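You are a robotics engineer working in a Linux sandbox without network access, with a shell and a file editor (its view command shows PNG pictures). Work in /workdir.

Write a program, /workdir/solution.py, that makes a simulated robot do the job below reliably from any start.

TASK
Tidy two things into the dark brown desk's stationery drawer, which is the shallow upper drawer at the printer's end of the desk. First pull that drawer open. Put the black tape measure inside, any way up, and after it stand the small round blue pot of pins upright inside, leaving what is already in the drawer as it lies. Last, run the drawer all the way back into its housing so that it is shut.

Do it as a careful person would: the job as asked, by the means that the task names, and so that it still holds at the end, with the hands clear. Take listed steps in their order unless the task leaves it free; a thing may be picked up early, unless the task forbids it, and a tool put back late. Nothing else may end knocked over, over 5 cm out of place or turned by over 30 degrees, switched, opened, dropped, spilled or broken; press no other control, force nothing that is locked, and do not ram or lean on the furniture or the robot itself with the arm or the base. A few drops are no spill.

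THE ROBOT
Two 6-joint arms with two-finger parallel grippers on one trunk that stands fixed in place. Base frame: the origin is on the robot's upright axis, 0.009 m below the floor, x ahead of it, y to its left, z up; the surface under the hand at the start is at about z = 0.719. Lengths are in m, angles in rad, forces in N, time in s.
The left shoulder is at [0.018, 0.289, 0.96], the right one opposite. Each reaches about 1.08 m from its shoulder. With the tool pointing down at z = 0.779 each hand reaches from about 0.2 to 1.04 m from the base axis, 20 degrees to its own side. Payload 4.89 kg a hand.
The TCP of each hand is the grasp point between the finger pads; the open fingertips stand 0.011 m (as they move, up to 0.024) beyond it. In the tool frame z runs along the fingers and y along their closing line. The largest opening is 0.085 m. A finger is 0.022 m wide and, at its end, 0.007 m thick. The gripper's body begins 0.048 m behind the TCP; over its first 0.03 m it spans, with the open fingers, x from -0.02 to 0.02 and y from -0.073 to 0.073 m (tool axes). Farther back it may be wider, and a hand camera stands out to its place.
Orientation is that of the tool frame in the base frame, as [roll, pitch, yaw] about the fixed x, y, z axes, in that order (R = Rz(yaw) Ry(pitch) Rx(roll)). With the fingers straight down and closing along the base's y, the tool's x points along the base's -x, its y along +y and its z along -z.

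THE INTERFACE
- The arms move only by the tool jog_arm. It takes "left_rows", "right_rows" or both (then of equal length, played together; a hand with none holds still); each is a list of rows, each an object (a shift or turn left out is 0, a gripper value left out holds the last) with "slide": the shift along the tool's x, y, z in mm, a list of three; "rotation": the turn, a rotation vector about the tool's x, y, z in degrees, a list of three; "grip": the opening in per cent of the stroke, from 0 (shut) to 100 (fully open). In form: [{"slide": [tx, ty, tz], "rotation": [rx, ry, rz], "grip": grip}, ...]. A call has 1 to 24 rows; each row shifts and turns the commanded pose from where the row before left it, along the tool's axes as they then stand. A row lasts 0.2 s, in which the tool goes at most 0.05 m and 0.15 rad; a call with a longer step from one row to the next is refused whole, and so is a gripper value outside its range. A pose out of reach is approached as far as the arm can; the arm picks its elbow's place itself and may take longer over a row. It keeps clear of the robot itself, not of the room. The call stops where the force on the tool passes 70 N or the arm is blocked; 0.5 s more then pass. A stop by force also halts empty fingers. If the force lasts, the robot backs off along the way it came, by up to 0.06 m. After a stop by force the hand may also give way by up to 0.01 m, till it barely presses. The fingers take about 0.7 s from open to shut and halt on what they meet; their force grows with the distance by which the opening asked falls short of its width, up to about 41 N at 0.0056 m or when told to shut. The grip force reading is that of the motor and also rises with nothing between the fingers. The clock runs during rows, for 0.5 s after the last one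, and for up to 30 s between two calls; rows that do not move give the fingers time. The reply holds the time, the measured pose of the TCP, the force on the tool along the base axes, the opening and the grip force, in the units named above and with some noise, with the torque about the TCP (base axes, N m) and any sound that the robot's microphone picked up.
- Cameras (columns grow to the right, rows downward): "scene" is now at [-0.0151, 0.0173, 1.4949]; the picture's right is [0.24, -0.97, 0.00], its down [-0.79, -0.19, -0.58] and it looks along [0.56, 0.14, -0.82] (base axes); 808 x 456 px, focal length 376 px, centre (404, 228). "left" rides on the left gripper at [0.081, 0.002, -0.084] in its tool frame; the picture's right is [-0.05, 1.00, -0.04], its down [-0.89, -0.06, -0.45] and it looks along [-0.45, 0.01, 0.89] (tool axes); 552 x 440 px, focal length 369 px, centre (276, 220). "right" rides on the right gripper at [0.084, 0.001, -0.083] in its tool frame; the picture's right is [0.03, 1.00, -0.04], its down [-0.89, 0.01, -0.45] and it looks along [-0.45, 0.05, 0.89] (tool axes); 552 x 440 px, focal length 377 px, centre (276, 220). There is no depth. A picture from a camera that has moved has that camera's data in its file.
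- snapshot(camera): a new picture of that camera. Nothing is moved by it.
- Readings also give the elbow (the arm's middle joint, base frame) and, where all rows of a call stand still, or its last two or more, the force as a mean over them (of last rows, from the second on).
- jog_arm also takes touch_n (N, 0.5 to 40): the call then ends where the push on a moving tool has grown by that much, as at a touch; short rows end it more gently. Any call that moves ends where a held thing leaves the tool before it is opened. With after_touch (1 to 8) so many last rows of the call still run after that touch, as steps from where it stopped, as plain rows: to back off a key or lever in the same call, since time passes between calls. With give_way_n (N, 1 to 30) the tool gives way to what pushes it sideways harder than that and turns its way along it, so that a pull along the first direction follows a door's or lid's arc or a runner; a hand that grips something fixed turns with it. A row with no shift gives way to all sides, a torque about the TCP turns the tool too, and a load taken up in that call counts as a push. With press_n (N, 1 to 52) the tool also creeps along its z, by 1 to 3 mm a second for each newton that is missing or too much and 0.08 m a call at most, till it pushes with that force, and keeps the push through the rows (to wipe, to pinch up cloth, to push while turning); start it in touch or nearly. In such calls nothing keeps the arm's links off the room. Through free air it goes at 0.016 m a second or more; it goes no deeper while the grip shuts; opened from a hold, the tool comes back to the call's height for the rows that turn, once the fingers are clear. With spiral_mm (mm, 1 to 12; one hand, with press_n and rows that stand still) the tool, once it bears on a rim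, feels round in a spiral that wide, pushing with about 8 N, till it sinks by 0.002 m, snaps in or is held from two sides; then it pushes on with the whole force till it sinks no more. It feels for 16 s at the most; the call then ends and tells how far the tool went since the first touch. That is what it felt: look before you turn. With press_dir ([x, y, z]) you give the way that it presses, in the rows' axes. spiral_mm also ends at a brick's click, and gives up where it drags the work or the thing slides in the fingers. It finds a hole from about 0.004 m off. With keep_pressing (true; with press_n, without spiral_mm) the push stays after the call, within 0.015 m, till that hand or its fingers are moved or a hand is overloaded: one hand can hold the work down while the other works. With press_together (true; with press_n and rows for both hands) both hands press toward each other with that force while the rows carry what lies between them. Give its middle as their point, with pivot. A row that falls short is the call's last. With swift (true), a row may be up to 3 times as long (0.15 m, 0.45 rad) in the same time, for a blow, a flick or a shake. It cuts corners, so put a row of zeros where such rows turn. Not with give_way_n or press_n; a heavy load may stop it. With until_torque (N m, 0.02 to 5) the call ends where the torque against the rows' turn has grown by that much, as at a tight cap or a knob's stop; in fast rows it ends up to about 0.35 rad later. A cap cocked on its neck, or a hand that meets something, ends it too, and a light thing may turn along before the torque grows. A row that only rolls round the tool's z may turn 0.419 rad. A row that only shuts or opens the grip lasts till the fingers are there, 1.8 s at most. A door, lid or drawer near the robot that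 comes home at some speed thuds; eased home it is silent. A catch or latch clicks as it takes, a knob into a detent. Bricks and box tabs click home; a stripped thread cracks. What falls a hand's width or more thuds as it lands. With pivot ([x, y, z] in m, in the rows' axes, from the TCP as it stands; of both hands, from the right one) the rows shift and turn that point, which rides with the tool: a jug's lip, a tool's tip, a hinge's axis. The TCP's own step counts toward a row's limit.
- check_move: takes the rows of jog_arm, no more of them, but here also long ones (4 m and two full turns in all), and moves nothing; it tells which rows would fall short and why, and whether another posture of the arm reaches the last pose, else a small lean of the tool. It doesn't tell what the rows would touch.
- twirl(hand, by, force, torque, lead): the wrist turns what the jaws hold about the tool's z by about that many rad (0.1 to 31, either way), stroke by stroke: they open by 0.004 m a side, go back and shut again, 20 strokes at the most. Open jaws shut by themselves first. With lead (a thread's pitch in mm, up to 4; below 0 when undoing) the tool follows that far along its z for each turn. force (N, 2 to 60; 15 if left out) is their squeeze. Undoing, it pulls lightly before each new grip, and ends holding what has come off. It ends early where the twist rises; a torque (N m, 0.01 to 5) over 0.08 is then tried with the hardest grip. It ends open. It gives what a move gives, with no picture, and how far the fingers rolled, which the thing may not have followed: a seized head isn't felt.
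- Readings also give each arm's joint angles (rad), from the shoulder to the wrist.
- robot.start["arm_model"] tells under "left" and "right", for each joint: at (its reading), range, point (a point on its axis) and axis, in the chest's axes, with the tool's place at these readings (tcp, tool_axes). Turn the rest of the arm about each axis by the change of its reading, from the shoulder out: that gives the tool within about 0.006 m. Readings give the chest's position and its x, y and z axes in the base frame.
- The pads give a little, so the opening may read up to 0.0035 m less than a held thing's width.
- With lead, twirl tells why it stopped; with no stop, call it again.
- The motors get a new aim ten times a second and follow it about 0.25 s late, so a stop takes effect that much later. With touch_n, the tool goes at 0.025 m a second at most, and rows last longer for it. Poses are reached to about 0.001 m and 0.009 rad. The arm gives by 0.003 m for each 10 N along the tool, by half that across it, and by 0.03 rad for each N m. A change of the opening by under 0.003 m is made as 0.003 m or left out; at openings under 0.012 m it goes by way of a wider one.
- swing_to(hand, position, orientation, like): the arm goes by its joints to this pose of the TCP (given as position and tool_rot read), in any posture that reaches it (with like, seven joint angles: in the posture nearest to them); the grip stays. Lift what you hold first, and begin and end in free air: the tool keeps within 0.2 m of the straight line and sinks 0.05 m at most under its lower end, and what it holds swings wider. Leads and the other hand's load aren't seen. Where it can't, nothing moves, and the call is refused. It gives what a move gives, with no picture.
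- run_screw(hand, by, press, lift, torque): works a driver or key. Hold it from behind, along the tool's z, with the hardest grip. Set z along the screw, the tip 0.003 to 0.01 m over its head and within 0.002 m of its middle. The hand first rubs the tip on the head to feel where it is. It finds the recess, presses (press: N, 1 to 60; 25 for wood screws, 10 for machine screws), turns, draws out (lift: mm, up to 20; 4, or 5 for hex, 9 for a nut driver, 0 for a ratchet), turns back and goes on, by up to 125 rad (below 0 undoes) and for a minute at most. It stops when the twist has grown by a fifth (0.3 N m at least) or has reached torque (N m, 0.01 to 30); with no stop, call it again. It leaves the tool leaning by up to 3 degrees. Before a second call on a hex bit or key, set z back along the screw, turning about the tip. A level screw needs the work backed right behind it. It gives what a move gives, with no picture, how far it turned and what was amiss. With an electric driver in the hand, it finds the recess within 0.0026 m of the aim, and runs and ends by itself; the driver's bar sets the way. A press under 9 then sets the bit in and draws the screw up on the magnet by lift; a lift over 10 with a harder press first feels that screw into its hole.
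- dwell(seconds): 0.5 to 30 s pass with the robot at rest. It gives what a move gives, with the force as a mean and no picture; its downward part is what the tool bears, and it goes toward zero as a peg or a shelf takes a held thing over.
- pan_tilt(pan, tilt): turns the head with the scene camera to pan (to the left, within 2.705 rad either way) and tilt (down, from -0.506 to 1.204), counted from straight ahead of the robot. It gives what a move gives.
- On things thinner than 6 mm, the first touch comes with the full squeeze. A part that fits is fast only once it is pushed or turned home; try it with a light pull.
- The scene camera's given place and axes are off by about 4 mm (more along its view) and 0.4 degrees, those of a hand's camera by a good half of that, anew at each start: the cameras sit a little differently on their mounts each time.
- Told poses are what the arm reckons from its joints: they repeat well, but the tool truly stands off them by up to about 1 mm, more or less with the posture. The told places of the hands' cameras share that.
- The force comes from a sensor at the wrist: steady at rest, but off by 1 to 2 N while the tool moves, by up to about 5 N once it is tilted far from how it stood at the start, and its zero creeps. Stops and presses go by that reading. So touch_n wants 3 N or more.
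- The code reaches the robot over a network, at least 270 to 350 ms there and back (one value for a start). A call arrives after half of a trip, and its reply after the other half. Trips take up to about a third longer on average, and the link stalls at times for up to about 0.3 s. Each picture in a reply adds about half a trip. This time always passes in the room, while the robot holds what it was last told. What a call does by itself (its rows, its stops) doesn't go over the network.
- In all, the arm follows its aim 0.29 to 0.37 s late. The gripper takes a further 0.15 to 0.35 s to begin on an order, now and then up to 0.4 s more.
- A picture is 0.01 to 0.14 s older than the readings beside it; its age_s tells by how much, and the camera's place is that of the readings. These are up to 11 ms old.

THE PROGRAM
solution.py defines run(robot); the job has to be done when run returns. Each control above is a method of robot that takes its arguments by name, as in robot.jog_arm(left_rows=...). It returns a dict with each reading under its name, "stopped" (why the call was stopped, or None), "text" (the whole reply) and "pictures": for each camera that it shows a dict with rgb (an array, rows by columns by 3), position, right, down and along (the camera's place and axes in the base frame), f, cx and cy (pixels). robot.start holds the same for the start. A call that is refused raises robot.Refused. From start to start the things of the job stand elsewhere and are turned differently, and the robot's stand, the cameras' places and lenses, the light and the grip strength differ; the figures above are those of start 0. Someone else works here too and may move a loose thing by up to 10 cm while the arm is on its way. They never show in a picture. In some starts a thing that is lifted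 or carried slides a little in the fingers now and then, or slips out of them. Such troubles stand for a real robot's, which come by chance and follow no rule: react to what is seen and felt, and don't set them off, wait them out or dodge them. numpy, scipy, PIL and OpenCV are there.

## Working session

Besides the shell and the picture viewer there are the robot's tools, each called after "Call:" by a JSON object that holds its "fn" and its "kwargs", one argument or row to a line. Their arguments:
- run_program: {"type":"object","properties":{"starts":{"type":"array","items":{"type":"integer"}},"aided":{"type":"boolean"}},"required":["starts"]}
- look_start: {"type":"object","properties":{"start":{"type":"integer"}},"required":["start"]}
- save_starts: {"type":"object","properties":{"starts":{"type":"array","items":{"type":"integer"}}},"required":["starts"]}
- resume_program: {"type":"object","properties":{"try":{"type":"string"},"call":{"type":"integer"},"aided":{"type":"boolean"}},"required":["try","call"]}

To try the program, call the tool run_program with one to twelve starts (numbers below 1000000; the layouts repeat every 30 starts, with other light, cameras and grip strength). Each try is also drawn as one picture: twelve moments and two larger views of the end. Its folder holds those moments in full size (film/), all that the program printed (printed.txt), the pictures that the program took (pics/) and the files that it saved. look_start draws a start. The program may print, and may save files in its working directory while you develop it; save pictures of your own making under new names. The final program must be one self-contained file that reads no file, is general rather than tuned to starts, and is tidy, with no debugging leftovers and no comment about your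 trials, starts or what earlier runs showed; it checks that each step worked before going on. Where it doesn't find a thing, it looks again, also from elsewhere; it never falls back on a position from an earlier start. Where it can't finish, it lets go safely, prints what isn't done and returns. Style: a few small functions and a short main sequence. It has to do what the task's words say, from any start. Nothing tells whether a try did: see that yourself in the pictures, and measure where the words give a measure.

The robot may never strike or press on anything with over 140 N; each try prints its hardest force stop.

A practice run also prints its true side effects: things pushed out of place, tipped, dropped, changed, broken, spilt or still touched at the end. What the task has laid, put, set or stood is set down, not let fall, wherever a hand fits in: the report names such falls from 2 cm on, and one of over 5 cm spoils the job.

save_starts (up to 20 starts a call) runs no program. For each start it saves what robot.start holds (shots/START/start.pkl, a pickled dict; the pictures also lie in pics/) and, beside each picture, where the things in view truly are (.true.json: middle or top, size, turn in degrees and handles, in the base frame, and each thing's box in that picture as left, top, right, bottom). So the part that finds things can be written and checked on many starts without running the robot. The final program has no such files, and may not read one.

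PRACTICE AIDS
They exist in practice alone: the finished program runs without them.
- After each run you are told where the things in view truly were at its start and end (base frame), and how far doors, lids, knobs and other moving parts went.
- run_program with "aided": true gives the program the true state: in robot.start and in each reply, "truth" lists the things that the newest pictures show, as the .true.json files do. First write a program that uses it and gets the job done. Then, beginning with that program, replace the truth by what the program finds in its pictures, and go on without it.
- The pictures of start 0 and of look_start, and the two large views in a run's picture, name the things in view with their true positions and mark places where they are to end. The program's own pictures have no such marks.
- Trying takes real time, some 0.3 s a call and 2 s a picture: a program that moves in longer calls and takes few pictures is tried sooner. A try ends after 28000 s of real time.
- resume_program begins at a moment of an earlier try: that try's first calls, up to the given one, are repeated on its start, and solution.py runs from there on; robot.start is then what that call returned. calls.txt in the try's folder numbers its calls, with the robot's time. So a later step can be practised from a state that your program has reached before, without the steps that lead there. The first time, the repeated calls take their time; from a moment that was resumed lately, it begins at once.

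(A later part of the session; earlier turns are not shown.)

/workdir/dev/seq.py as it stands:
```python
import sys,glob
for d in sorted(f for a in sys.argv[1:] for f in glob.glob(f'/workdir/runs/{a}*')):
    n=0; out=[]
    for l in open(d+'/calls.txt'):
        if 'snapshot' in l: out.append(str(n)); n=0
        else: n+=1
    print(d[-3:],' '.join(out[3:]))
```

View /tmp/ends.png

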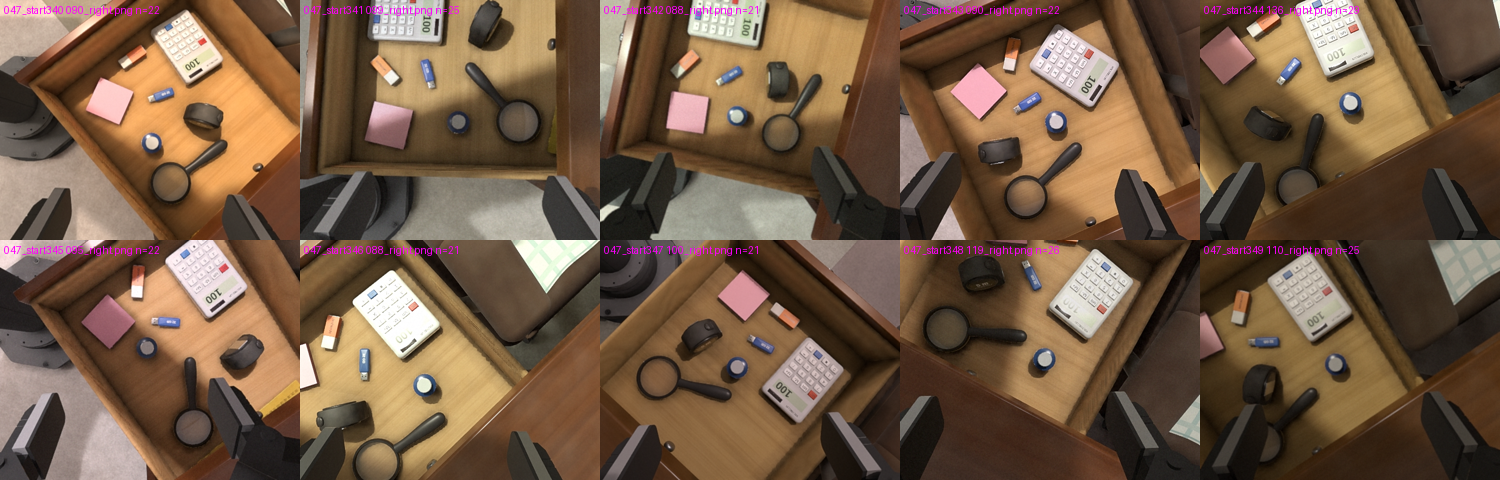

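```bash
cd /workdir && for s in 340 341 342 343 344 345 346 347 348 349; do echo "== $s"; cat runs/047_start$s/printed.txt; done; ls runs/047_start344; cat solution.py
```

```text
== 340
Done: both things are in the drawer, and it is shut.
== 341
Done: both things are in the drawer, and it is shut.
== 342
Done: both things are in the drawer, and it is shut.
== 343
Done: both things are in the drawer, and it is shut.
== 344
Done: both things are in the drawer, and it is shut.
== 345
Done: both things are in the drawer, and it is shut.
== 346
Done: both things are in the drawer, and it is shut.
== 347
Done: both things are in the drawer, and it is shut.
== 348
Done: both things are in the drawer, and it is shut.
== 349
Done: both things are in the drawer, and it is shut.
calls.txt
film
film.png
pics
printed.txt
solution.py
"""Tidy the tape measure and the pot of pins into the desk's stationery drawer.

Work is done in the desk's frame, which is found anew by the cameras: its origin is the front corner
of the desk top at the printer's end, x runs into the desk, y along its front and z up.
A pose is (x, y, z, yaw, lean): the fingers close level and lean from straight down toward yaw.
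"""
from collections import namedtuple

import cv2
import numpy as np
from scipy import ndimage, optimize
from scipy.spatial import cKDTree
from scipy.spatial.transform import Rotation

UP = np.array([0.0, 0.0, 1.0])
YAWS = np.arange(24) * np.pi / 12

# The robot's build. Boxes are given by their low and high corners.
STROKE = 0.085
UPPER_ARM, FOREARM, WRIST_SIDE, WRIST_LINK, HAND = 0.425, 0.392, 0.134, 0.1, 0.242
CAMERA, CAMERA_PITCH = np.array([0.083, 0.0, -0.084]), 0.465
TRUNK = [((-0.2, -0.58, 0.0), (0.152, 0.58, 0.8))]

# The furniture's build, in the desk's frame, with the drawer shut.
ROUGH_DESK_HEIGHT = 0.712
HANDLE, BAR_LENGTH = np.array([-0.009, 0.230, -0.110]), 0.07
DRAWER_FLOOR, DRAWER_TRAVEL, SAFE_HEIGHT = -0.179, 0.372, 0.115
DRAWER_FRONT, DRAWER_SIDES, HUTCH_FRONT = 0.048, (0.056, 0.402), 0.43
FURNITURE = [((0.0, 0.0, -0.7), (0.8, 1.62, 0.0)),  # desk
             ((0.44, 0.0, 0.13), (0.8, 1.62, 0.47)),  # hutch and what stands on it
             ((0.43, 0.0, 0.0), (0.8, 0.04, 0.15)),  # hutch's end board
             ((0.43, 0.455, 0.0), (0.8, 0.49, 0.15)),  # hutch's middle board
             ((0.44, 0.45, 0.13), (0.8, 1.62, 0.9)),  # lamp and shelves
             ((-0.56, 0.43, -0.7), (0.0, 1.1, 0.0)),  # chair
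             ((-0.56, 0.39, -0.05), (-0.03, 0.5, 0.03)),  # its armrest
             ((-0.8, 0.47, -0.7), (-0.45, 1.05, 0.55))]  # its back

# A level place: how high things lie on it, how much lighter than its lit wood a black one may look,
# the warmth that it casts on them, and what is known to lie there.
Surface = namedtuple("Surface", "level low high clutter_height black cast contents")
Thing = namedtuple("Thing", "name radius lies")
# A way a thing can lie: its parts as (colour, points), and its grips as (yaw, width, lean that rights it).
Lie = namedtuple("Lie", "odds parts grip_height grips")
Sighting = namedtuple("Sighting", "score lie place surface clutter")
Plan = namedtuple("Plan", "cost arm width pick place")

DESK = Surface(0.0, np.array([0.01, 0.01]), np.array([0.52, 1.1]), 0.055, 0.34, -0.05, ())
HANDY = DESK._replace(low=np.array([0.07, 0.12]), high=np.array([0.2, 0.36]))


class Failed(Exception):
    """A step could not be done."""


# ---------------------------------------------------------------- geometry

def first(values):
    return values[0]


def unit(v):
    return v / np.linalg.norm(v, axis=-1, keepdims=True)


def dot(a, b):
    return np.sum(a * b, axis=-1)


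def about_z(angle):
    return Rotation.from_euler("z", angle).as_matrix()


def grid(*axes):
    """All combinations of the given values, one to a row."""
    return np.stack(np.meshgrid(*axes, indexing="ij"), -1).reshape(-1, len(axes)).astype(float)


def eased(steps):
    """Shares from 0 to 1 in steps that are short at both ends."""
    share = np.linspace(0, 1, steps + 1)
    return share**2 * (3 - 2 * share)


def shifted(pose, x=0.0, y=0.0, z=0.0):
    return pose + np.array([x, y, z, 0.0, 0.0])


def above(pose):
    """The same poses at the height at which a held thing clears what stands on the desk."""
    return np.where(np.arange(5) == 2, SAFE_HEIGHT, pose)


def climb(score, guess, steps):
    """The best values near a guess, and their score."""
    simplex = np.vstack([guess, guess + np.diag(steps)])
    best = optimize.minimize(lambda v: -score(v), guess, method="Nelder-Mead",
                             options={"initial_simplex": simplex, "xatol": 2e-4, "fatol": 1e-3})
    return best.x, -best.fun


def tool_axes(pose):
    """The tool's x, y and z axes, as columns, for one pose or many."""
    yaw, lean = pose[..., 3], pose[..., 4:5]
    ahead = np.stack([np.cos(yaw), np.sin(yaw), np.zeros_like(yaw)], -1)
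    y, z = np.cross(UP, ahead), np.sin(lean) * ahead - np.cos(lean) * UP
    return np.stack([np.cross(y, z), y, z], -1)


def view(target, distance, yaw, slant):
    """Poses whose camera looks at a target from a distance, slanted from straight down toward yaw."""
    pose = np.zeros(np.shape(slant) + (5,))
    pose[..., 3], pose[..., 4] = yaw, slant
    eye = target - distance * tool_axes(pose)[..., 2]
    pose[..., 4] -= CAMERA_PITCH
    pose[..., :3] = eye - tool_axes(pose) @ CAMERA
    return pose


def from_segment(points, start, end):
    """Distance of points from the straight line between two ends."""
    share = np.clip(dot(points - start, end - start) / dot(end - start, end - start), 0, 1)
    return np.linalg.norm(points - start - share[..., None] * (end - start), axis=-1)


def gap(points, boxes, clutter=()):
    """Distance of points from the nearest box or clutter, which is (tree of ground points, top)."""
    nearest = np.full(points.shape[:-1], 0.2)
    for low, high in boxes:
        outside = np.maximum(np.maximum(low - points, points - high), 0)
        nearest = np.minimum(nearest, np.linalg.norm(outside, axis=-1))
    for ground, top in clutter:
        aside = ground.query(points[..., :2], distance_upper_bound=0.1)[0]
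        nearest = np.minimum(nearest, np.hypot(aside, np.maximum(points[..., 2] - top, 0)))
    return nearest


class Frame:
    """The working frame, as it stands in the robot's base frame."""

    def __init__(self):
        self.origin, self.axes = ROUGH_DESK_HEIGHT * UP, np.eye(3)

    def move(self, origin, yaw=0.0):
        self.origin, self.axes = self.to_base(origin), self.axes @ about_z(yaw)

    def to_base(self, points):
        return self.origin + points @ self.axes.T

    def from_base(self, points):
        return (points - self.origin) @ self.axes


# ---------------------------------------------------------------- the robot

def hand_balls(opening):
    """Balls (x, y, z, radius) in the tool's frame that cover the fingers, the gripper's body and its camera."""
    half = opening / 2
    finger = [(half + 0.002, 0.006, 0.011), (half + 0.008, -0.018, 0.013),
              (half + 0.018, -0.042, 0.017), (0.052, -0.078, 0.02)]
    return ([(0, side * y, z, radius) for y, z, radius in finger for side in (1, -1)]
            + [(0, 0, z, 0.055) for z in (-0.105, -0.145, -0.19)] + [(*CAMERA, 0.028), (0.065, 0, -0.115, 0.03)])


def woodiness(warmth):
    """How like wood a colour is, from -1 to 1."""
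    return np.nan_to_num(np.clip((warmth - 0.26) / 0.12, -1, 1))


class Picture:
    """A picture as layers: lightness, redness, warmth of colour (unknown behind the robot) and likeness to wood."""

    def __init__(self, data, arms):
        self.frame, self.place = arms[0].frame, np.array(data["position"])
        self.axes = np.array([data["right"], data["down"], data["along"]])
        self.focal, self.centre = data["f"], np.array([data["cx"], data["cy"]]) - 0.5
        red, green, blue = cv2.split(np.log(cv2.GaussianBlur(data["rgb"].astype(np.float32), (0, 0), 0.8) + 6))
        hidden = np.zeros(red.shape, np.uint8)
        for arm in arms:
            middles, radii = arm.balls(arm.pose[None], arm.reading("gripper_width"))
            depths = (self.frame.to_base(middles[0]) - self.place) @ self.axes[2]
            for pixel, radius, depth in zip(self.project(middles[0]).astype(int), radii, depths):
                if depth > 0.05 + radius:
                    cv2.circle(hidden, pixel, int(self.focal * (1.25 * radius + 0.004) / depth), 1, -1)
        self.light, self.redness, warmth = (red + green + blue) / 3, red - green, red - blue
        # A hand's camera takes its own black fingers as neutral, the head's camera the room.
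        neutral = np.percentile(cv2.blur(warmth, (7, 7))[hidden == (len(arms) == 1)], 15)
        self.warmth = np.where(hidden, np.nan, warmth - neutral)
        self.wood = woodiness(self.warmth)

    @property
    def eye(self):
        return self.frame.from_base(self.place)

    def project(self, points):
        seen = (self.frame.to_base(points) - self.place) @ self.axes.T
        return self.centre + self.focal * seen[..., :2] / np.maximum(seen[..., 2:], 1e-3)

    def sample(self, layer, points, outside=0.0):
        pixels = np.moveaxis(self.project(points)[..., ::-1], -1, 0)
        return ndimage.map_coordinates(layer, pixels, order=1, cval=outside)

    def on_level(self, pixels, height):
        ray = ((pixels - self.centre) / self.focal @ self.axes[:2] + self.axes[2]) @ self.frame.axes
        return self.eye + ray * (height - self.eye[2]) / np.minimum(ray[..., 2:], -1e-3)


class Arm:
    """One arm, read and moved in the working frame."""

    def __init__(self, robot, name, frame):
        self.robot, self.name, self.frame, self.state = robot, name, frame, dict(robot.start)
        self.other, self.berth, self.visited = None, 0.0, []

    def reading(self, what):
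        return self.state[f"{self.name}_{what}"]

    @property
    def shoulder(self):
        on_chest = self.robot.start["arm_model"][self.name]["point"][0]
        return self.frame.from_base(np.add(on_chest, self.state["chest position"]))

    @property
    def rotation(self):
        return self.frame.axes.T @ Rotation.from_euler("xyz", self.reading("tool_rot")).as_matrix()

    @property
    def pose(self):
        x, y, z = self.rotation.T
        place = self.frame.from_base(self.reading("position"))
        return self.unwound(np.r_[place, np.arctan2(-y[0], y[1]), np.arctan2(-x[2], -z[2])])

    @property
    def rest(self):
        """The pose drawn up and in from the first one, clear of the desk."""
        at_start = self.frame.from_base(self.robot.start[f"{self.name}_position"])
        outward = unit((at_start - self.shoulder) * [1, 1, 0])
        return np.r_[self.shoulder + 0.38 * outward + 0.47 * UP, np.arctan2(outward[1], outward[0]), 0]

    @property
    def parked(self):
        return np.linalg.norm((self.pose - self.rest)[:3]) < 0.02

    @property
    def blocked(self):
        return "blocked" in (self.state["stopped"] or "") or "out of reach" in self.state["text"]

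    def posture(self, pose):
        """The arm's bends from shoulder to wrist, the reach to spare, and its first and last turns."""
        axes = tool_axes(pose)
        x, z = axes[..., 0], axes[..., 2]
        offset = WRIST_SIDE if self.name == "right" else -WRIST_SIDE
        wrist = pose[..., :3] - HAND * z - self.shoulder
        radius = np.maximum(np.hypot(wrist[..., 0], wrist[..., 1]), WRIST_SIDE)
        swing = np.arctan2(wrist[..., 1], wrist[..., 0]) - np.arcsin(offset / radius)
        side = np.stack([-np.sin(swing), np.cos(swing), np.zeros_like(swing)], -1)
        link = unit(np.cross(z, side))
        end = wrist - WRIST_LINK * link - offset * side
        span = np.linalg.norm(end, axis=-1, keepdims=True)
        along = np.minimum((span**2 + UPPER_ARM**2 - FOREARM**2) / (2 * span), UPPER_ARM)
        elbow = along * unit(end) + np.sqrt(UPPER_ARM**2 - along**2) * np.cross(unit(end), side)
        out = offset * side
        bends = [0 * out, 1.1 * out, elbow + out, elbow, end, end + out, wrist]
        spare = np.minimum(UPPER_ARM + FOREARM - span[..., 0], radius - 0.25)
        roll = np.arctan2(dot(np.cross(link, -x), z), dot(link, -x))
        return self.shoulder + np.stack(bends, -2), spare, swing, roll

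    def unwound(self, pose):
        """The same poses, their yaw counted so that the last joint stays in range between them."""
        _, _, swing, roll = self.posture(pose)
        pose = np.array(pose, float)
        pose[..., 3] += 2 * np.pi * np.round((swing - roll - pose[..., 3]) / (2 * np.pi))
        return pose

    def balls(self, poses, opening):
        """Middles and radii of balls that cover the hand, the wrist's end and the links."""
        balls = np.array([*hand_balls(opening), (0, 0, -0.27, 0.048)])
        hand = poses[:, None, :3] + np.einsum("nij,kj->nki", tool_axes(poses), balls[:, :3])
        bends = self.posture(poses)[0]
        counts, radii = (2, 6, 2, 7, 3, 2), np.array([0.075, 0.075, 0.075, 0.07, 0.064, 0.052]) + self.berth
        links = [bends[:, i] + share * (bends[:, i + 1] - bends[:, i])
                 for i, count in enumerate(counts) for share in np.arange(1, count + 1) / count]
        return np.concatenate([hand, np.stack(links, 1)], 1), np.r_[balls[:, 3], np.repeat(radii, counts)]

    def room(self, poses, boxes, clutter=(), opening=STROKE):
        """How much room the arm has at each pose; below zero where it collides or cannot reach."""
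        middles, radii = self.balls(poses, opening)
        bends, spare, _, roll = self.posture(poses)
        other_arm = cKDTree(self.other.balls(self.other.rest[None], STROKE)[0][0])
        nearest = np.min([gap(middles, boxes, clutter), gap(self.frame.to_base(middles), TRUNK),
                          other_arm.query(middles, distance_upper_bound=0.25)[0] - 0.07], 0)
        hand = np.s_[:, :len(hand_balls(opening))]
        own_forearm = from_segment(middles[hand], bends[:, 3:4], bends[:, 4:5]) - 0.085 - self.berth
        nearest[hand] = np.minimum(nearest[hand], own_forearm)
        return np.where(np.abs(roll) < 2.98, np.minimum((nearest - radii).min(1), spare - 0.002), -1.0)

    def room_on_way(self, stops):
        """The least room on the straight lines through a row of poses."""
        stops = self.unwound(np.array(stops))
        return self.room(np.vstack(np.linspace(stops[:-1], stops[1:], 25)), FURNITURE).min()

    def room_to_rise(self, poses, *obstacles):
        """The least room on the way straight up from each pose."""
        return np.min([self.room(poses + share * (above(poses) - poses), *obstacles) for share in eased(4)], 0)

    def jog(self, rows, **options):
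        """Play rows; returns whether they ran to their end. After a hitch, the links get a wider berth."""
        for done in range(0, len(rows), 24):
            reply = self.robot.jog_arm(**{f"{self.name}_rows": rows[done:done + 24]}, **options)
            self.state.update(reply)
            self.berth += 0.01 * self.blocked
            if reply["stopped"] or self.blocked:
                return False
        return True

    def move(self, goal, speed=0.2, **options):
< truncated lines 342-639 >
... 0.049), (0.024, 0.061), (0.01, 0.068))])
CLIP = grid([-0.012, 0.012], [0.016], [0.015, 0.055])
JAR = [("blue", rings((0.02, 0.0), (0.02, 0.01))), ("label", rings((0.02, 0.01), (0.02, 0.022))),
       ("blue", rings((0.02, 0.022), (0.02, 0.031), (0.0125, 0.037))),
       ("white", rings((0.0125, 0.037), (0.0125, 0.045)))]

TAPE = Thing("tape measure", 0.04, [
    Lie(1.0, [("dark", CASE), ("label", CLIP), ("label", CLIP * [1, -1, 1])], 0.033,
        [(half + off, 0.035 + 0.05 * abs(off), 0) for half in (0, np.pi) for off in (-0.4, -0.2, 0, 0.2, 0.4)]
        + [(half + off, 0.07 + 0.03 * abs(off), 0) for half in (-np.pi / 2, np.pi / 2) for off in (-0.12, 0, 0.12)]),
    Lie(0.95, [("dark", CASE[:, [0, 2, 1]] + [0, -0.034, 0.016]), ("white", rings((0.024, 0.031)))], 0.016,
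        [(quarter + off, 0.07 + 0.03 * abs(off), 0) for quarter in YAWS[::6] for off in (-0.15, 0, 0.15)])])
POT = Thing("pot of pins", 0.021, [
    Lie(1.0, JAR, 0.022, [(yaw, 0.04, 0) for yaw in YAWS]),
    Lie(0.87, [(colour, on_side(points, 0.02)) for colour, points in JAR], 0.022,
        [(0, 0.04, np.pi / 2), (np.pi, 0.04, -np.pi / 2)]),
    Lie(0.8, [(colour, 0.045 * UP - points) for colour, points in JAR[::-1]], 0.026,
        [(yaw, 0.04, righting) for yaw in YAWS for righting in (np.pi / 2, -np.pi / 2)])])


def surface_pixels(picture, surface):
    """Where each pixel's ray meets a surface's level, and whether that is on the surface."""
    ground = picture.on_level(np.dstack(np.indices(picture.wood.shape)[::-1]), surface.level)[..., :2]
    return ground, np.all((ground > surface.low) & (ground < surface.high), -1)


def colours(picture, surface, on_surface):
    """How well each pixel suits the colours of the things, from -1 to 1."""
    plain = -woodiness(picture.warmth - surface.cast)
    blue = np.nan_to_num(np.clip((surface.cast - picture.warmth - 0.17) / 0.2, 0, 1))
    lit_wood = np.percentile(picture.light[on_surface & (picture.wood > 0)], 90)
    bright = np.clip((picture.light - lit_wood - surface.black) / 0.2, 0, 1)
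    pink = np.clip((picture.redness - np.median(picture.redness[on_surface])) / 0.1, 0, 1)
    layers = {"dark": np.minimum(plain, 1 - 2 * np.max([blue, bright, pink], 0)),
              "blue": np.minimum(plain, 1.3 * blue - 0.3),
              "label": np.minimum(0.5 + 0.5 * plain, 1 - 2 * blue),
              "white": np.minimum(plain, 0.6 + 0.4 * bright - 1.6 * blue)}
    return {name: np.where(on_surface | (blue > 0), layer, layer.clip(max=0.3)) for name, layer in layers.items()}


def paint(canvas, pixels, value):
    """Fill the outline of a convex shape."""
    return cv2.fillConvexPoly(canvas, cv2.convexHull(np.int32(16 * pixels.clip(-4000, 4000))), value, shift=4)


def fit_lie(picture, layers, lie, pixel, level):
    """Fit a thing, lying one way, to the colours round a pixel.

    Returns the area that it explains, weighed by its odds, a score up to 1 and (x, y, yaw).
    """
    middle = picture.on_level(pixel, level + 0.028)
    size = 0.09 * picture.focal / np.linalg.norm(middle - picture.eye)
    zoom = 80 / size
    crops = [cv2.warpAffine(layers[colour], zoom * np.c_[np.eye(2), size - pixel], (160, 160))
             for colour, _ in lie.parts]

    def drawn(place):
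        canvas = np.zeros((160, 160), np.uint8)
        for index, (_, points) in enumerate(lie.parts, 1):
            paint(canvas, zoom * (picture.project(placed(points, place, level)) + size - pixel), index)
        return canvas

    def gain(place):
        parts = drawn(place)
        return sum(crop[parts == index].sum() for index, crop in enumerate(crops, 1))

    guesses = sorted(grid(*middle[:2, None] + [-0.01, 0, 0.01], YAWS), key=gain)[-4:]
    place, best = max((climb(gain, guess, [0.006, 0.006, 0.15]) for guess in guesses), key=lambda fit: fit[1])
    away = ndimage.distance_transform_edt(drawn(place) == 0)
    return lie.odds * best, (best / max(np.sum(away == 0), 1) - crops[0][(away > 2) & (away < 8)].mean()) / 2, place


def doubt(place, surface):
    """What a sighting's score loses for lying in the hutch, or where something else is known to lie."""
    return 1.0 * (place[0] > HUTCH_FRONT) + 0.15 * (gap(np.r_[place[:2], surface.level], [], surface.contents) < 0.004)


def spot(picture, thing, surface, least):
    """The best sighting of a thing on a surface, if its score is over the least."""
    on_surface = surface_pixels(picture, surface)[1]
    if not np.any(picture.wood[on_surface] > 0):
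        return None
    layers = colours(picture, surface, on_surface)
    mask = ndimage.binary_opening((layers[thing.lies[0].parts[0][0]] > 0.5) & on_surface, np.ones((2, 2)))
    _, _, stats, middles = cv2.connectedComponentsWithStats(np.uint8(ndimage.binary_closing(mask, iterations=4)))
    fits = [max(((*fit_lie(picture, layers, lie, middles[blob], surface.level), lie) for lie in thing.lies), key=first)
            for blob in 1 + np.argsort(-stats[1:, 4])[:6] if stats[blob, 4] > 40]
    fits = [(score - doubt(place, surface), place, lie) for _, score, place, lie in fits]
    score, place, lie = max(fits, key=first, default=(0, None, None))
    if score < least:
        return None
    outline = picture.project(placed(np.vstack([points for _, points in lie.parts]), place, surface.level))
    own = paint(np.zeros(mask.shape, np.uint8), outline, 1) > 0
    return Sighting(score, lie, place, surface, clutter(picture, surface, own))


def clutter(picture, surface, apart=False):
    """What else lies on a surface. Glare on the polished desk is told from things by its soft edge."""
    ground, on_surface = surface_pixels(picture, surface)
    if surface is DESK:
        mask = (picture.wood < 0) & (ndimage.morphological_gradient(picture.wood, 5) > 1.3)
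    else:
        mask = picture.warmth < 0.5 * np.nanmedian(picture.warmth[on_surface])
        mask |= picture.redness > np.median(picture.redness[on_surface]) + 0.15
        mask |= ndimage.black_tophat(picture.light, 11) > 0.55
    apart = ndimage.binary_dilation(np.isnan(picture.warmth) | apart, iterations=12)
    blobs = ndimage.label(ndimage.binary_fill_holes(mask & on_surface) & ~apart, np.ones((3, 3)))[0]
    mask = (blobs > 0) & (np.bincount(blobs.ravel())[blobs] > 25)
    return cKDTree(np.unique(np.round(ground[mask] / 0.003), axis=0) * 0.003), surface.level + surface.clutter_height


def search(body, thing, drawer, last=None):
    """Look for a thing where it last was, over the desk and in the drawer, and make sure of it from close by."""
    places = [(0.22, 0.24), (0.22, 0.52), (0.33, 0.34), (0.31, 0.1),
              (0.08, 0.14), (0.09, 0.42), (0.3, 0.72), (0.12, 0.9)]
    if last is not None:
        places = [last[:2], *places[:2], drawer.middle, *places[2:], drawer.middle + [0.1, 0]]
    for height, least in ((0.45, 0.7), (0.36, 0.63)):
        for place in places:
            surface = DESK if place[0] > 0 else drawer.inside
            picture = body.look_down_at((*place, surface.level), height if surface is DESK else 0.26)
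            seen = spot(picture, thing, surface, 0.52)
            if seen:
                seen = spot(body.look_down_at((*seen.place[:2], surface.level), 0.26), thing, surface, least)
            if seen:
                return seen
    raise Failed(f"the {thing.name} was not found")


# ---------------------------------------------------------------- moving the things

def gripping(points, yaws, lean):
    """Poses that have given points between the pads, just beyond the tool's centre point."""
    poses = np.array([[*point, yaw, lean] for point in points for yaw in yaws])
    poses[:, :3] -= 0.008 * tool_axes(poses)[..., 2]
    return poses


def opening_for(width):
    return min(width + 0.028, STROKE)


def shortfall(room, wanted=0.012):
    """The cost of having less room than wanted; endless where there is next to none."""
    return np.where(room > 0.002, 300 * np.maximum(wanted - room, 0), np.inf)


def free_spots(thing, surface, boxes, lying):
    """The places on a surface with most room round the thing, and that room."""
    spots = grid(*map(np.arange, surface.low, surface.high, (0.015, 0.015)), [surface.level + 0.02])
    walls = [(low, high) for low, high in boxes if high[2] > surface.level]
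    room = gap(spots, walls, lying) - thing.radius
    best = np.argsort(-room)[:40]
    return spots[best, :2], room[best]


def carrying_way(pick, place):
    """From above one pose to above another, keeping over the desk or the drawer and never over the floor."""
    middle, (outer, inner) = (pick + place) / 2, sorted((pick, place), key=first)
    if outer[0] < 0 < inner[0]:
        middle[:2] = min(inner[0], 0.1), outer[1]
    return above(np.array([pick, middle, place]))


def plans(arm, thing, seen, grips, surface, boxes, lying):
    """Ever better ways for an arm to take a thing and set it on a surface, clear of what is lying there."""
    spots, margins = free_spots(thing, surface, boxes, lying)
    height, (x, y, yaw), best = seen.lie.grip_height, seen.place, np.inf
    for lean in sorted(np.arange(-1.2, 0.81, 0.1), key=abs):
        for width, righting in sorted({grip[1:] for grip in grips}):
            turns, opening = [yaw + grip[0] for grip in grips if grip[1:] == (width, righting)], opening_for(width)
            picks = arm.unwound(gripping([(x, y, seen.surface.level + height)], turns, lean))
            pick_cost = shortfall(arm.room_to_rise(picks, boxes, [seen.clutter], opening))
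            pick_cost += abs(lean) + 30 * width + 0.1 * np.abs(picks[:, 3:] - arm.pose[3:]).sum(1) + 0.5 * arm.parked
            if pick_cost.min() >= best:
                continue
            places = arm.unwound(gripping(np.c_[spots, [surface.level + height] * len(spots)], YAWS, lean + righting))
            place_cost = shortfall(arm.room_to_rise(places, boxes, lying, opening))
            place_cost += np.repeat(shortfall(margins, 0.025) / 3, len(YAWS))
            cost = pick_cost[:, None] + place_cost + 0.1 * np.abs(picks[:, None, 3] - places[:, 3])
            for i, j in zip(*np.unravel_index(np.argsort(cost, axis=None)[:60:3], cost.shape)):
                if cost[i, j] < best and arm.room_on_way(carrying_way(picks[i], places[j])) > 0:
                    best = cost[i, j]
                    yield Plan(best, arm, width, picks[i], places[j])


def best_plan(body, *problem):
    return min((plan for arm in body.arms for plan in plans(arm, *problem)), key=first, default=None)


def fallen_over(seen):
    return any(righting for _, _, righting in seen.lie.grips)


def next_step(body, thing, seen, drawer):
    """A plan into the drawer; for a thing that is awkward to reach or needs righting, to a handy spot on the desk."""
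    if not fallen_over(seen):
        lying = [*drawer.inside.contents, seen.clutter]
        plan = best_plan(body, thing, seen, seen.lie.grips, drawer.inside, drawer.boxes, lying)
        if plan or seen.surface is drawer.inside:
            return plan
    lying = [clutter(body.look_down_at((*(HANDY.low + HANDY.high) / 2, 0), 0.45), DESK)]
    as_it_lies = [(yaw, width, 0) for yaw, width, _ in seen.lie.grips]
    return (best_plan(body, thing, seen, seen.lie.grips, HANDY, drawer.boxes, lying)
            or best_plan(body, thing, seen, as_it_lies, HANDY, drawer.boxes, lying))


def holding(arm):
    return 0.026 < arm.reading("gripper_width") < STROKE - 0.004


def take(arm, pick, width):
    """Come down round a thing and grip it; returns whether it lies between the pads as it should."""
    arm.grip(opening_for(width))
    if arm.move(pick, touch_n=5) and 0.027 < arm.grip(0) < width + 0.008:
        return True
    withdraw(arm, width)
    return False


def withdraw(arm, width):
    arm.grip(opening_for(width))
    arm.move(shifted(arm.pose, z=0.06), speed=0.08)
    arm.rise()
    arm.grip(STROKE)


def bring(arm, place):
    """Bring a held thing to a place and lower it till it bears; returns whether it got there in the hand."""
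    way = *carrying_way(arm.pose, place), shifted(place, z=0.035)
    return (all(arm.move(pose, speed=0.15) and holding(arm) for pose in way)
            and not arm.move(shifted(place, z=-0.02), speed=0.019, touch_n=5) and holding(arm) and not arm.blocked)


def carry(arm, pick, place, width):
    """Set a held thing down at its place, or else back where it was; returns whether it got to its place."""
    arrived = bring(arm, place)
    if not arrived and holding(arm) and not bring(arm, pick) and holding(arm):
        raise Failed(f"the {arm.name} arm is blocked")
    withdraw(arm, width)
    return arrived


def unmoved(one, other):
    return other is not None and np.linalg.norm(one.place[:2] - other.place[:2]) < 0.012


def transfer(body, thing, seen, plan, again):
    """Carry out a plan, unless a last look shows the thing gone; returns whether it was set down as planned.

    On going for a thing again at the same place, the hand aims a little differently.
    """
    _, arm, width, pick, place = plan
    if again:
        pick = shifted(pick, *body.aside / 5)
    return (body.use(arm).travel(above(pick))
            and (again or unmoved(seen, spot(arm.look(), thing, seen.surface, 0.5)))
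            and take(arm, pick, width) and carry(arm, pick, place, width))


def put_away(body, thing, drawer):
    """Move a thing into the drawer, over again if it was moved or slipped, till it is seen to stand there."""
    before, seen = None, search(body, thing, drawer)
    for _ in range(12):
        plan = next_step(body, thing, seen, drawer)
        settled = not plan or transfer(body, thing, seen, plan, again=unmoved(seen, before))
        before, seen = seen, search(body, thing, drawer, plan.arm.pose if plan else seen.place)
        if settled and seen.surface is drawer.inside and not fallen_over(seen):
            low, high = seen.place[:2] - thing.radius, seen.place[:2] + thing.radius
            drawer.boxes.append(((*low, DRAWER_FLOOR), (*high, DRAWER_FLOOR + 0.07)))
            drawer.inside.contents.append(seen.clutter)
            return
    raise Failed(f"the {thing.name} could not be put in the drawer")


def let_go(body):
    """Lower whatever a hand still holds till it bears, open the hands and draw them clear."""
    for arm in body.arms:
        if holding(arm):
            arm.move(shifted(arm.pose, z=-0.3), speed=0.025, touch_n=4)
        arm.grip(STROKE)
        arm.rise()


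def run(robot):
    body = Body(robot)
    to_do = ["open the drawer", "put the tape measure in", "stand the pot of pins in", "shut the drawer"]
    try:
        find_desk(body)
        drawer = open_drawer(body)
        to_do.pop(0)
        for thing in (TAPE, POT):
            put_away(body, thing, drawer)
            to_do.pop(0)
        shut_drawer(body, drawer)
        print("Done: both things are in the drawer, and it is shut.")
    except (Failed, robot.Refused) as trouble:
        print(f"Stopped, as {trouble}. Not done: {', '.join(to_do)}.")
        let_go(body)
```

```bash
cd /workdir && python3 dev/seq.py 042; python3 dev/seq.py 044; cat dev/sheet.py; sed -n 1,130p runs/047_start344/calls.txt | cut -c1-200; ls runs/047_start344/pics | head -80
```

```text
328 1 1 1 1 8 1 1 1 1 1 13 1 1 1 1 1 1 1 13 1 10 1
350 1 1 1 8 1 1 1 2 13 1 1 1 1 13 1 10 1
351 1 1 1 1 8 1 1 1 1 13 1 1 1 1 1 1 1 13 1 10 1
352 1 1 1 1 8 1 1 1 3 13 1 1 1 1 6 1 1 13 1 10 1
353 1 3 1 8 1 4 6 1 4 13 1 3 4 1 13 1 13 1
354 1 1 1 1 8 1 1 3 1 13 1 1 1 1 1 4 13 1 10 1
355 1 1 1 1 7 8 1 1 1 3 13 1 1 1 1 13 1 10 1
356 1 1 1 1 8 1 1 1 1 1 13 1 1 1 1 13 1 10 1
357 1 1 1 1 8 1 1 1 1 1 8 1 1 13 1 1 1 1 13 1 10 1
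358 1 3 1 8 3 1 4 1 1 9 1 14 1 1 1 1 1 1 1 10 1 2 13 1 13 1
359 1 1 1 8 1 1 1 1 13 1 1 1 1 13 1 10 1
330 1 1 1 1 8 1 1 1 1 13 1 1 1 1 13 1 10 1
331 1 1 1 8 1 1 1 1 13 1 1 1 1 13 1 10 1
332 1 1 1 1 7 8 1 1 1 1 1 4 3 1 17 1 1 1 1 13 1 10 1
333 1 1 1 8 1 1 1 5 1 15 1 1 3 1 1 13 1 11 1
334 1 1 1 1 8 1 1 1 1 13 1 1 1 1 8 1 4 13 1 10 1
335 1 1 1 8 1 1 3 1 13 1 1 1 1 13 1 10 1
336 1 1 1 8 1 1 1 3 13 1 1 1 1 13 1 10 1
337 1 1 1 1 8 1 1 1 1 13 1 1 1 1 13 1 10 1
338 1 1 1 1 8 1 1 1 1 13 1 1 1 1 8 1 1 13 1 10 1
339 1 1 1 8 1 1 1 1 1 13 1 1 1 1 4 3 1 6 13 1 11 1
import sys,glob,os
from PIL import Image, ImageDraw
d=sys.argv[1]; lo=int(sys.argv[2]) if len(sys.argv)>2 else 0; hi=int(sys.argv[3]) if len(sys.argv)>3 else 9999
fs=[f for f in sorted(glob.glob(d+'/pics/*.png')) if lo<=int(os.path.basename(f)[:3])<=hi and 'scene' not in f]
cols=5; w,h=331,264
rows=(len(fs)+cols-1)//cols
S=Image.new('RGB',(cols*w,rows*h))
for i,f in enumerate(fs):
    im=Image.open(f).convert('RGB').resize((w,h))
    ImageDraw.Draw(im).text((4,4),os.path.basename(f),fill=(255,255,0))
    S.paste(im,((i%cols)*w,(i//cols)*h))
S.save('/tmp/sheet.png'); print(len(fs))
1 4.2 s jog_arm
2 8.8 s jog_arm
3 9.1 s snapshot
4 9.5 s snapshot
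5 11.1 s pan_tilt
6 11.4 s snapshot
7 17.0 s jog_arm
8 17.2 s snapshot
9 19.5 s jog_arm
10 19.8 s snapshot
11 23.9 s jog_arm
12 24.1 s snapshot
13 27.4 s jog_arm
14 27.6 s snapshot
15 29.6 s jog_arm
16 31.7 s jog_arm
17 33.8 s jog_arm
18 39.5 s jog_arm
19 41.5 s jog_arm
20 42.8 s jog_arm
21 45.1 s jog_arm
22 48.6 s jog_arm
23 48.9 s snapshot
24 51.1 s jog_arm
25 51.4 s snapshot
26 55.8 s jog_arm
27 56.1 s snapshot
28 60.3 s jog_arm
29 60.6 s snapshot
30 69.4 s jog_arm
31 70.9 s jog_arm
32 71.2 s snapshot
33 73.2 s jog_arm
34 77.1 s jog_arm
35 79.4 s jog_arm
36 81.0 s jog_arm
37 82.9 s jog_arm
38 85.0 s jog_arm
39 86.5 s jog_arm
40 91.1 s jog_arm
41 91.4 s snapshot
42 94.6 s jog_arm
43 94.9 s snapshot
44 102.5 s jog_arm
45 104.2 s jog_arm
46 108.1 s jog_arm
47 110.4 s jog_arm
48 112.1 s jog_arm
49 114.2 s jog_arm
50 115.9 s jog_arm
51 118.0 s jog_arm
52 119.5 s jog_arm
53 122.5 s jog_arm
54 122.8 s snapshot
55 125.7 s jog_arm
56 126.0 s snapshot
57 132.0 s jog_arm
58 132.3 s snapshot
59 134.7 s jog_arm
60 138.6 s jog_arm
61 140.9 s jog_arm
62 142.5 s jog_arm
63 144.4 s jog_arm
64 146.6 s jog_arm
65 148.3 s jog_arm
66 152.7 s jog_arm
67 152.9 s snapshot
68 156.1 s jog_arm
69 156.4 s snapshot
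70 163.9 s jog_arm
71 165.4 s jog_arm
72 169.3 s jog_arm
73 171.6 s jog_arm
74 173.3 s jog_arm
75 175.0 s jog_arm
76 177.9 s jog_arm
77 181.0 s jog_arm
78 184.8 s jog_arm
79 186.6 s jog_arm
80 188.7 s jog_arm
81 191.2 s jog_arm
82 192.7 s jog_arm
83 194.9 s jog_arm
84 195.1 s snapshot
85 197.5 s jog_arm
86 197.8 s snapshot
87 203.1 s jog_arm
88 203.3 s snapshot
89 207.0 s jog_arm
90 207.3 s snapshot
91 219.6 s jog_arm
92 219.9 s snapshot
93 222.7 s jog_arm
94 227.0 s jog_arm
95 229.5 s jog_arm
96 231.4 s jog_arm
97 233.9 s jog_arm
98 236.4 s jog_arm
99 239.7 s jog_arm
100 243.6 s jog_arm
101 245.3 s jog_arm
102 247.4 s jog_arm
103 249.9 s jog_arm
104 251.4 s jog_arm
105 253.6 s jog_arm
106 253.9 s snapshot
107 256.7 s jog_arm
108 256.9 s snapshot
109 261.9 s jog_arm
110 264.4 s jog_arm
111 266.4 s jog_arm
112 268.8 s jog_arm
113 274.1 s jog_arm
114 279.8 s jog_arm
115 282.8 s jog_arm
116 285.1 s jog_arm
117 286.4 s jog_arm
118 289.1 s jog_arm
119 289.4 s snapshot
120 292.5 s jog_arm
121 292.8 s snapshot
122 295.2 s jog_arm
000_left.json
000_left.png
000_right.json
000_right.png
000_scene.json
000_scene.png
004_right.json
004_right.png
005_left.json
005_left.png
007_scene.json
007_scene.png
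010_right.json
010_right.png
012_right.json
012_right.png
015_right.json
015_right.png
017_right.json
017_right.png
029_right.json
029_right.png
032_right.json
032_right.png
034_right.json
034_right.png
037_right.json
037_right.png
041_right.json
041_right.png
053_right.json
053_right.png
055_right.json
055_right.png
070_right.json
070_right.png
072_right.json
072_right.png
075_right.json
075_right.png
086_right.json
086_right.png
088_right.json
088_right.png
107_right.json
107_right.png
109_right.json
109_right.png
111_right.json
111_right.png
114_right.json
114_right.png
117_right.json
117_right.png
133_right.json
133_right.png
136_right.json
136_right.png
149_right.json
149_right.png
151_right.json
151_right.png
```

```bash
cd /workdir && sed -n 338,645p solution.py
```

```text
        margins = np.clip(at_goal, 0, 0.015), 0, -self.berth
        return next((way for margin in margins for way in ways
                     if self.room_on_way([start, *way]) > min(margin, at_start)), None)

    def travel(self, goal):
        """Go to a pose over the furniture; returns whether it got there."""
        way = self.route(goal)
        self.visited.append(goal)
        return bool(way) and all(map(self.move, way))

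    def grip(self, width, **options):
        """Drive the fingers to a width; returns the width at which they stand."""
        self.jog([{"grip": float(np.clip(100 * width / STROKE, 0, 100))}], **options)
        return self.reading("gripper_width")

    def look(self):
        return Picture(self.robot.snapshot(camera=self.name)["pictures"][self.name], [self])

    def park(self):
        if not (self.parked or self.rise() and self.travel(self.rest)):
            raise Failed(f"the {self.name} arm is blocked")

    def rise(self):
        return self.pose[2] > SAFE_HEIGHT - 0.01 or self.move(above(self.pose))


class Body:
    """Both arms, of which one works at a time."""

    def __init__(self, robot):
        self.robot, self.frame, self.aside = robot, Frame(), np.array([0.02, 0, 0])
        self.arms = [Arm(robot, name, self.frame) for name in ("right", "left")]
        self.arms[1].other, self.arms[0].other = self.arms

    def use(self, arm):
        arm.other.park()
        return arm

    def look_round(self, pan):
        self.robot.pan_tilt(pan=pan, tilt=0.85)
        return Picture(self.robot.snapshot(camera="scene")["pictures"]["scene"], self.arms)

    def look_down_at(self, target, height):
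        """Take a picture of a place, as steeply and closely as either hand has room for, never twice just alike."""
        self.aside = about_z(2.4) @ self.aside
        slant, yaw, farther = grid(np.arange(-1.0, 1.01, 0.1), YAWS, (0, 0.15, 0.4)).T
        choices = []
        for arm in self.arms:
            arm.rise()
            poses = arm.unwound(view(target + self.aside, height - target[2] + farther[:, None], yaw, slant))
            costs = 100 * np.clip([0.02 - arm.room(poses, FURNITURE), SAFE_HEIGHT - poses[:, 2]], 0, None).sum(0)
            costs += np.abs(slant) + 6 * farther + 0.08 * np.abs(poses[:, 3] - arm.pose[3]) + 0.3 * arm.parked
            choices += [(cost, arm, pose) for cost, pose in zip(costs, poses)]
        for _, arm, pose in sorted(choices, key=first)[:60]:
            if arm.route(pose):
                self.use(arm).travel(pose)
                return arm.look()
        raise Failed("neither hand has room to move")


# ---------------------------------------------------------------- finding the desk

def rough_corner(pictures, radius, turn):
    """Match the desk's plan to the wood in view, within a radius and turn of the working frame."""
    cell, size = 0.02, 171
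    span = cell * (np.arange(size) - size // 2)
    levels = []
    for height in (0.0, -0.4):
        seen = np.ma.masked_invalid([p.sample(p.warmth, grid(span, span, [height]), np.nan) for p in pictures])
        levels.append(np.clip((seen.mean(0).filled(np.nan).reshape(size, size) - 0.56) / 0.2, -1, 1))
    top, solid = np.nan_to_num(levels[0]), np.nan_to_num(np.fmin(*levels))
    x, y = np.meshgrid(cell * np.arange(-7.5, 22), cell * np.arange(-7.5, 65), indexing="ij")
    on_desk = (x > 0) & (y > 0)
    plans = 0.6 * on_desk, -1.0 * ~on_desk * (y < 0.9)
    near = np.linalg.norm(grid(span, span), axis=1).reshape(size, size) < radius
    matches = []
    for degrees in np.arange(-turn, turn, 3.0):
        warp = cv2.getRotationMatrix2D((size // 2, size // 2), -degrees, 1)
        match = near * sum(cv2.filter2D(cv2.warpAffine(level, warp, (size, size)), -1, plan, anchor=(8, 8))
                           for level, plan in zip((top, solid), plans))
        best, yaw = np.array(np.unravel_index(np.argmax(match), match.shape)), np.radians(degrees)
        matches.append((match.max(), *about_z(yaw)[:2, :2] @ (span[best] - cell / 2), yaw))
    return np.array(max(matches)[1:])


def exact_corner(picture):
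    """Fit the two edges of the desk top, seen from above; returns (x, y, yaw) and a score up to 1."""
    front, end = np.linspace(0.01, 0.36, 50), np.linspace(0.01, 0.26, 36)

    def contrast(corner, margin):
        sides = [np.vstack([grid([offset], front, [0]), grid(end, [offset], [0])])
                 for offset in margin * np.array([0.3, 0.6, 1, -0.3, -0.6, -1])]
        wood = picture.sample(picture.wood, sides @ about_z(corner[2]).T + [*corner[:2], 0])
        return (wood[:3].mean() - wood[3:].mean()) / 2

    def settle(corner):
        for margin in (0.12, 0.04, 0.012, 0.004):
            corner, score = climb(lambda c: contrast(c, margin), corner, margin * np.array([0.5, 0.5, 2]))
        return corner, score

    return max(map(settle, (np.zeros(3), rough_corner([picture], 0.3, 36))), key=lambda fit: fit[1])


def find_desk(body):
    """Lay the working frame on the desk's corner."""
    given = body.robot.start["pictures"]
    pictures = [Picture(given["scene"], body.arms)] + [Picture(given[arm.name], [arm]) for arm in body.arms]
    for arm in body.arms:
        arm.move(arm.rest)
    pictures += [arm.look() for arm in body.arms]
    for pan in (0.0, -0.7, 0.7):
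        pictures.append(body.look_round(pan))
        x, y, yaw = rough_corner(pictures, 1.0, 180)
        body.frame.move(np.array([x, y, 0]), yaw)
        for _ in range(3):
            pictures.append(body.look_down_at((0.1, 0.14, 0), 0.48))
            (x, y, yaw), score = exact_corner(pictures[-1])
            if score < 0.3:
                break
            body.frame.move(np.array([x, y, 0]), yaw)
            if score > 0.6 and np.hypot(x, y) < 0.04:
                return
    raise Failed("the desk was not found")


# ---------------------------------------------------------------- the drawer

class Drawer:
    """The open drawer: the arm that works it, that arm's grip on it, its inside and its walls."""

    def __init__(self, arm, grip):
        self.arm, self.grip = arm, grip
        front, (right, left) = DRAWER_FRONT + grip[0] - HANDLE[0], DRAWER_SIDES
        low, high = np.array([front, right]), np.array([0.03, left])
        self.inside, self.middle = Surface(DRAWER_FLOOR, low, high, 0.025, -0.28, 0.06, []), (low + high) / 2
        self.boxes = FURNITURE + [((front - 0.065, right, -0.2), (front, left, -0.06)),
                                  ((front, right - 0.03, -0.2), (0, right, -0.07)),
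                                  ((front, left, -0.2), (0, left + 0.03, -0.07)),
                                  ((front, right, -0.2), (0, left, DRAWER_FLOOR))]


def fit_bar(pictures, near):
    """Where the pictures show a chrome bar near a place, and a score up to 1. One picture gives no height."""
    bar = grid([0], np.outer([-1, 1], np.linspace(0.014, BAR_LENGTH / 2 - 0.002, 6)).ravel(), [0])
    ends = grid([0], np.outer([-1, 1], BAR_LENGTH / 2 + np.array([0.002, 0.005])).ravel(), [0])

    def likeness(middles):
        scores = []
        for picture in pictures:
            across = unit(np.cross(near - picture.eye, [0, 1, 0]))
            on = np.vstack([bar + d * across for d in (-0.003, -0.001, 0.001, 0.003)])
            beside = np.vstack([bar + d * across for d in (-0.007, 0.007)] + [ends] * 4)
            wood_on, wood_beside = (picture.sample(picture.wood, middles[..., None, :] + points).mean(-1)
                                    for points in (on, beside))
            scores.append((wood_beside - wood_on) / 2)
        return np.mean(scores, 0)

    free = np.array([1, 1, len(pictures) > 1])
    middles = near + free * grid(np.arange(-0.06, 0.03, 0.003), *[np.arange(-0.024, 0.025, 0.003)] * 2)
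    return climb(likeness, middles[np.argmax(likeness(middles))], 0.002 * free)


def find_bar(arm, near, views=((0.36, 0.45), (0.22, 1.2))):
    """Sight the upper drawer's handle from the front, from each (distance, slant)."""
    for aside in (0.0, -0.2, 0.15):
        pictures = []
        for distance, slant in views:
            arm.move(view(near, distance, aside, slant))
            pictures.append(arm.look())
        bar, score = fit_bar(pictures, near)
        if score > 0.5:
            return bar
    raise Failed("the drawer's handle was not found")


def bar_grip(bar):
    """The pose that pinches the handle: leant under the desk's edge, nearly upright once the drawer is out."""
    return np.r_[bar + [-0.001, 0, 0.001], 0, np.interp(HANDLE[0] - bar[0], (0.04, 0.28), (0.64, 0.06))]


def drawn_out(travel):
    return bar_grip(HANDLE - [travel, 0, 0])


def holds_bar(arm):
    return abs(arm.reading("gripper_width") - BAR_LENGTH) < 0.005


def take_bar(arm, grip):
    """Come down over the handle and pinch it by its ends, trying beside the aim if that misses."""
    for x, y in ((0, 0), (-0.003, 0.005), (-0.003, -0.005), (0.006, 0)):
        aim = shifted(grip, x, y)
        arm.move(shifted(aim, x=-0.015, z=0.025))
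        if arm.move(aim, touch_n=5):
            arm.grip(0, give_way_n=4)
            if holds_bar(arm):
                return True
            arm.grip(STROKE)
    return False


def release_bar(arm):
    arm.grip(STROKE)
    arm.move(shifted(arm.pose, x=-0.012, z=0.035))


def run_drawer(arm, grip, travel):
    """Take the handle and run the drawer till it stands that far out, sighting the handle anew if it is lost."""
    for _ in range(4):
        if take_bar(arm, grip):
            arm.move(np.where([1, 0, 0, 0, 1], drawn_out(travel), arm.pose), speed=0.12, give_way_n=6)
            if holds_bar(arm):
                return
        release_bar(arm)
        grip = bar_grip(find_bar(arm, np.r_[arm.pose[0] + 0.045, HANDLE[1:]], [(0.25, 0.7)]))
    raise Failed("the drawer's handle could not be held")


def longest_pull(arm):
    """How far an arm can draw the drawer out and still lift its hand away."""
    travels = np.linspace(0.03, DRAWER_TRAVEL, 58)
    way = np.array([drawn_out(travel + 0.012) for travel in travels])
    return travels[np.minimum.accumulate(arm.room_to_rise(way, FURNITURE)) > 0.005].max(initial=0)


def open_drawer(body):
    """Pull the drawer out with the arm that can draw it farthest, and see what lies in it."""
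    arm = body.use(max(body.arms, key=longest_pull))
    bar = find_bar(arm, HANDLE)
    body.frame.move((bar - HANDLE) * [0, 1, 1])
    run_drawer(arm, bar_grip(np.r_[bar[0], HANDLE[1:]]), longest_pull(arm))
    drawer = Drawer(arm, arm.pose)
    release_bar(arm)
    if drawer.grip[0] > -0.25:
        raise Failed("the drawer did not open")
    for aside in (-0.07, 0.07):
        picture = body.look_down_at((*drawer.middle + [0.03, aside], DRAWER_FLOOR), 0.27)
        drawer.inside.contents.append(clutter(picture, drawer.inside))
    return drawer


def shut_drawer(body, drawer):
    """Push the drawer back by its handle, ease it home till it bears on its stop, and see that it stays."""
    arm, grip = body.use(drawer.arm), bar_grip(np.r_[drawer.grip[:2] + [0.005, 0], HANDLE[2]])
    if not arm.travel(above(grip)):
        raise Failed("the drawer's handle could not be reached")
    for _ in range(3):
        run_drawer(arm, grip, 0.016)
        arm.move(shifted(arm.pose, x=0.05), speed=0.006, touch_n=14)
        release_bar(arm)
        bar = find_bar(arm, HANDLE)
        if bar[0] > HANDLE[0] - 0.01:
            arm.rise()
            return
        grip = bar_grip(bar)
    raise Failed("the drawer did not go all the way in")


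# ---------------------------------------------------------------- finding the things

def rings(*levels):
    """Points round an upright axis, for each (radius, height)."""
    return np.array([(r * np.cos(a), r * np.sin(a), z) for r, z in levels for a in YAWS])


def on_side(points, height):
    """An upright shape laid over with its top toward x and its axis at a height."""
    return points[:, ::-1] + [-0.019, 0, height]


def placed(points, place, level):
    return points @ about_z(place[2]).T + [*place[:2], level]


CASE = np.vstack([grid([-half, half], [-0.015, 0.015], [height]) for half, height in
                  ((0.036, 0), (0.035, 0.034), (0.032, 0.049), (0.024, 0.061), (0.01, 0.068))])
CLIP = grid([-0.012, 0.012], [0.016], [0.015, 0.055])
JAR = [("blue", rings((0.02, 0.0), (0.02, 0.01))), ("label", rings((0.02, 0.01), (0.02, 0.022))),
       ("blue", rings((0.02, 0.022), (0.02, 0.031), (0.0125, 0.037))),
       ("white", rings((0.0125, 0.037), (0.0125, 0.045)))]

TAPE = Thing("tape measure", 0.04, [
    Lie(1.0, [("dark", CASE), ("label", CLIP), ("label", CLIP * [1, -1, 1])], 0.033,
        [(half + off, 0.035 + 0.05 * abs(off), 0) for half in (0, np.pi) for off in (-0.4, -0.2, 0, 0.2, 0.4)]
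        + [(half + off, 0.07 + 0.03 * abs(off), 0) for half in (-np.pi / 2, np.pi / 2) for off in (-0.12, 0, 0.12)]),
    Lie(0.95, [("dark", CASE[:, [0, 2, 1]] + [0, -0.034, 0.016]), ("white", rings((0.024, 0.031)))], 0.016,
        [(quarter + off, 0.07 + 0.03 * abs(off), 0) for quarter in YAWS[::6] for off in (-0.15, 0, 0.15)])])
POT = Thing("pot of pins", 0.021, [
    Lie(1.0, JAR, 0.022, [(yaw, 0.04, 0) for yaw in YAWS]),
    Lie(0.87, [(colour, on_side(points, 0.02)) for colour, points in JAR], 0.022,
        [(0, 0.04, np.pi / 2), (np.pi, 0.04, -np.pi / 2)]),
    Lie(0.8, [(colour, 0.045 * UP - points) for colour, points in JAR[::-1]], 0.026,
        [(yaw, 0.04, righting) for yaw in YAWS for righting in (np.pi / 2, -np.pi / 2)])])


def surface_pixels(picture, surface):
    """Where each pixel's ray meets a surface's level, and whether that is on the surface."""
    ground = picture.on_level(np.dstack(np.indices(picture.wood.shape)[::-1]), surface.level)[..., :2]
    return ground, np.all((ground > surface.low) & (ground < surface.high), -1)


def colours(picture, surface, on_surface):
    """How well each pixel suits the colours of the things, from -1 to 1."""
    plain = -woodiness(picture.warmth - surface.cast)
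    blue = np.nan_to_num(np.clip((surface.cast - picture.warmth - 0.17) / 0.2, 0, 1))
    lit_wood = np.percentile(picture.light[on_surface & (picture.wood > 0)], 90)
    bright = np.clip((picture.light - lit_wood - surface.black) / 0.2, 0, 1)
    pink = np.clip((picture.redness - np.median(picture.redness[on_surface])) / 0.1, 0, 1)
```

```bash
cd /workdir && python3 dev/sheet.py runs/047_start344 34 110 && cp /tmp/sheet.png /tmp/s344.png; python3 dev/sheet.py runs/047_start348 30 95 && cp /tmp/sheet.png /tmp/s348.png; python3 dev/sheet.py runs/047_start349 60 112 && cp /tmp/sheet.png /tmp/s349.png
```

```text
12
12
10
```

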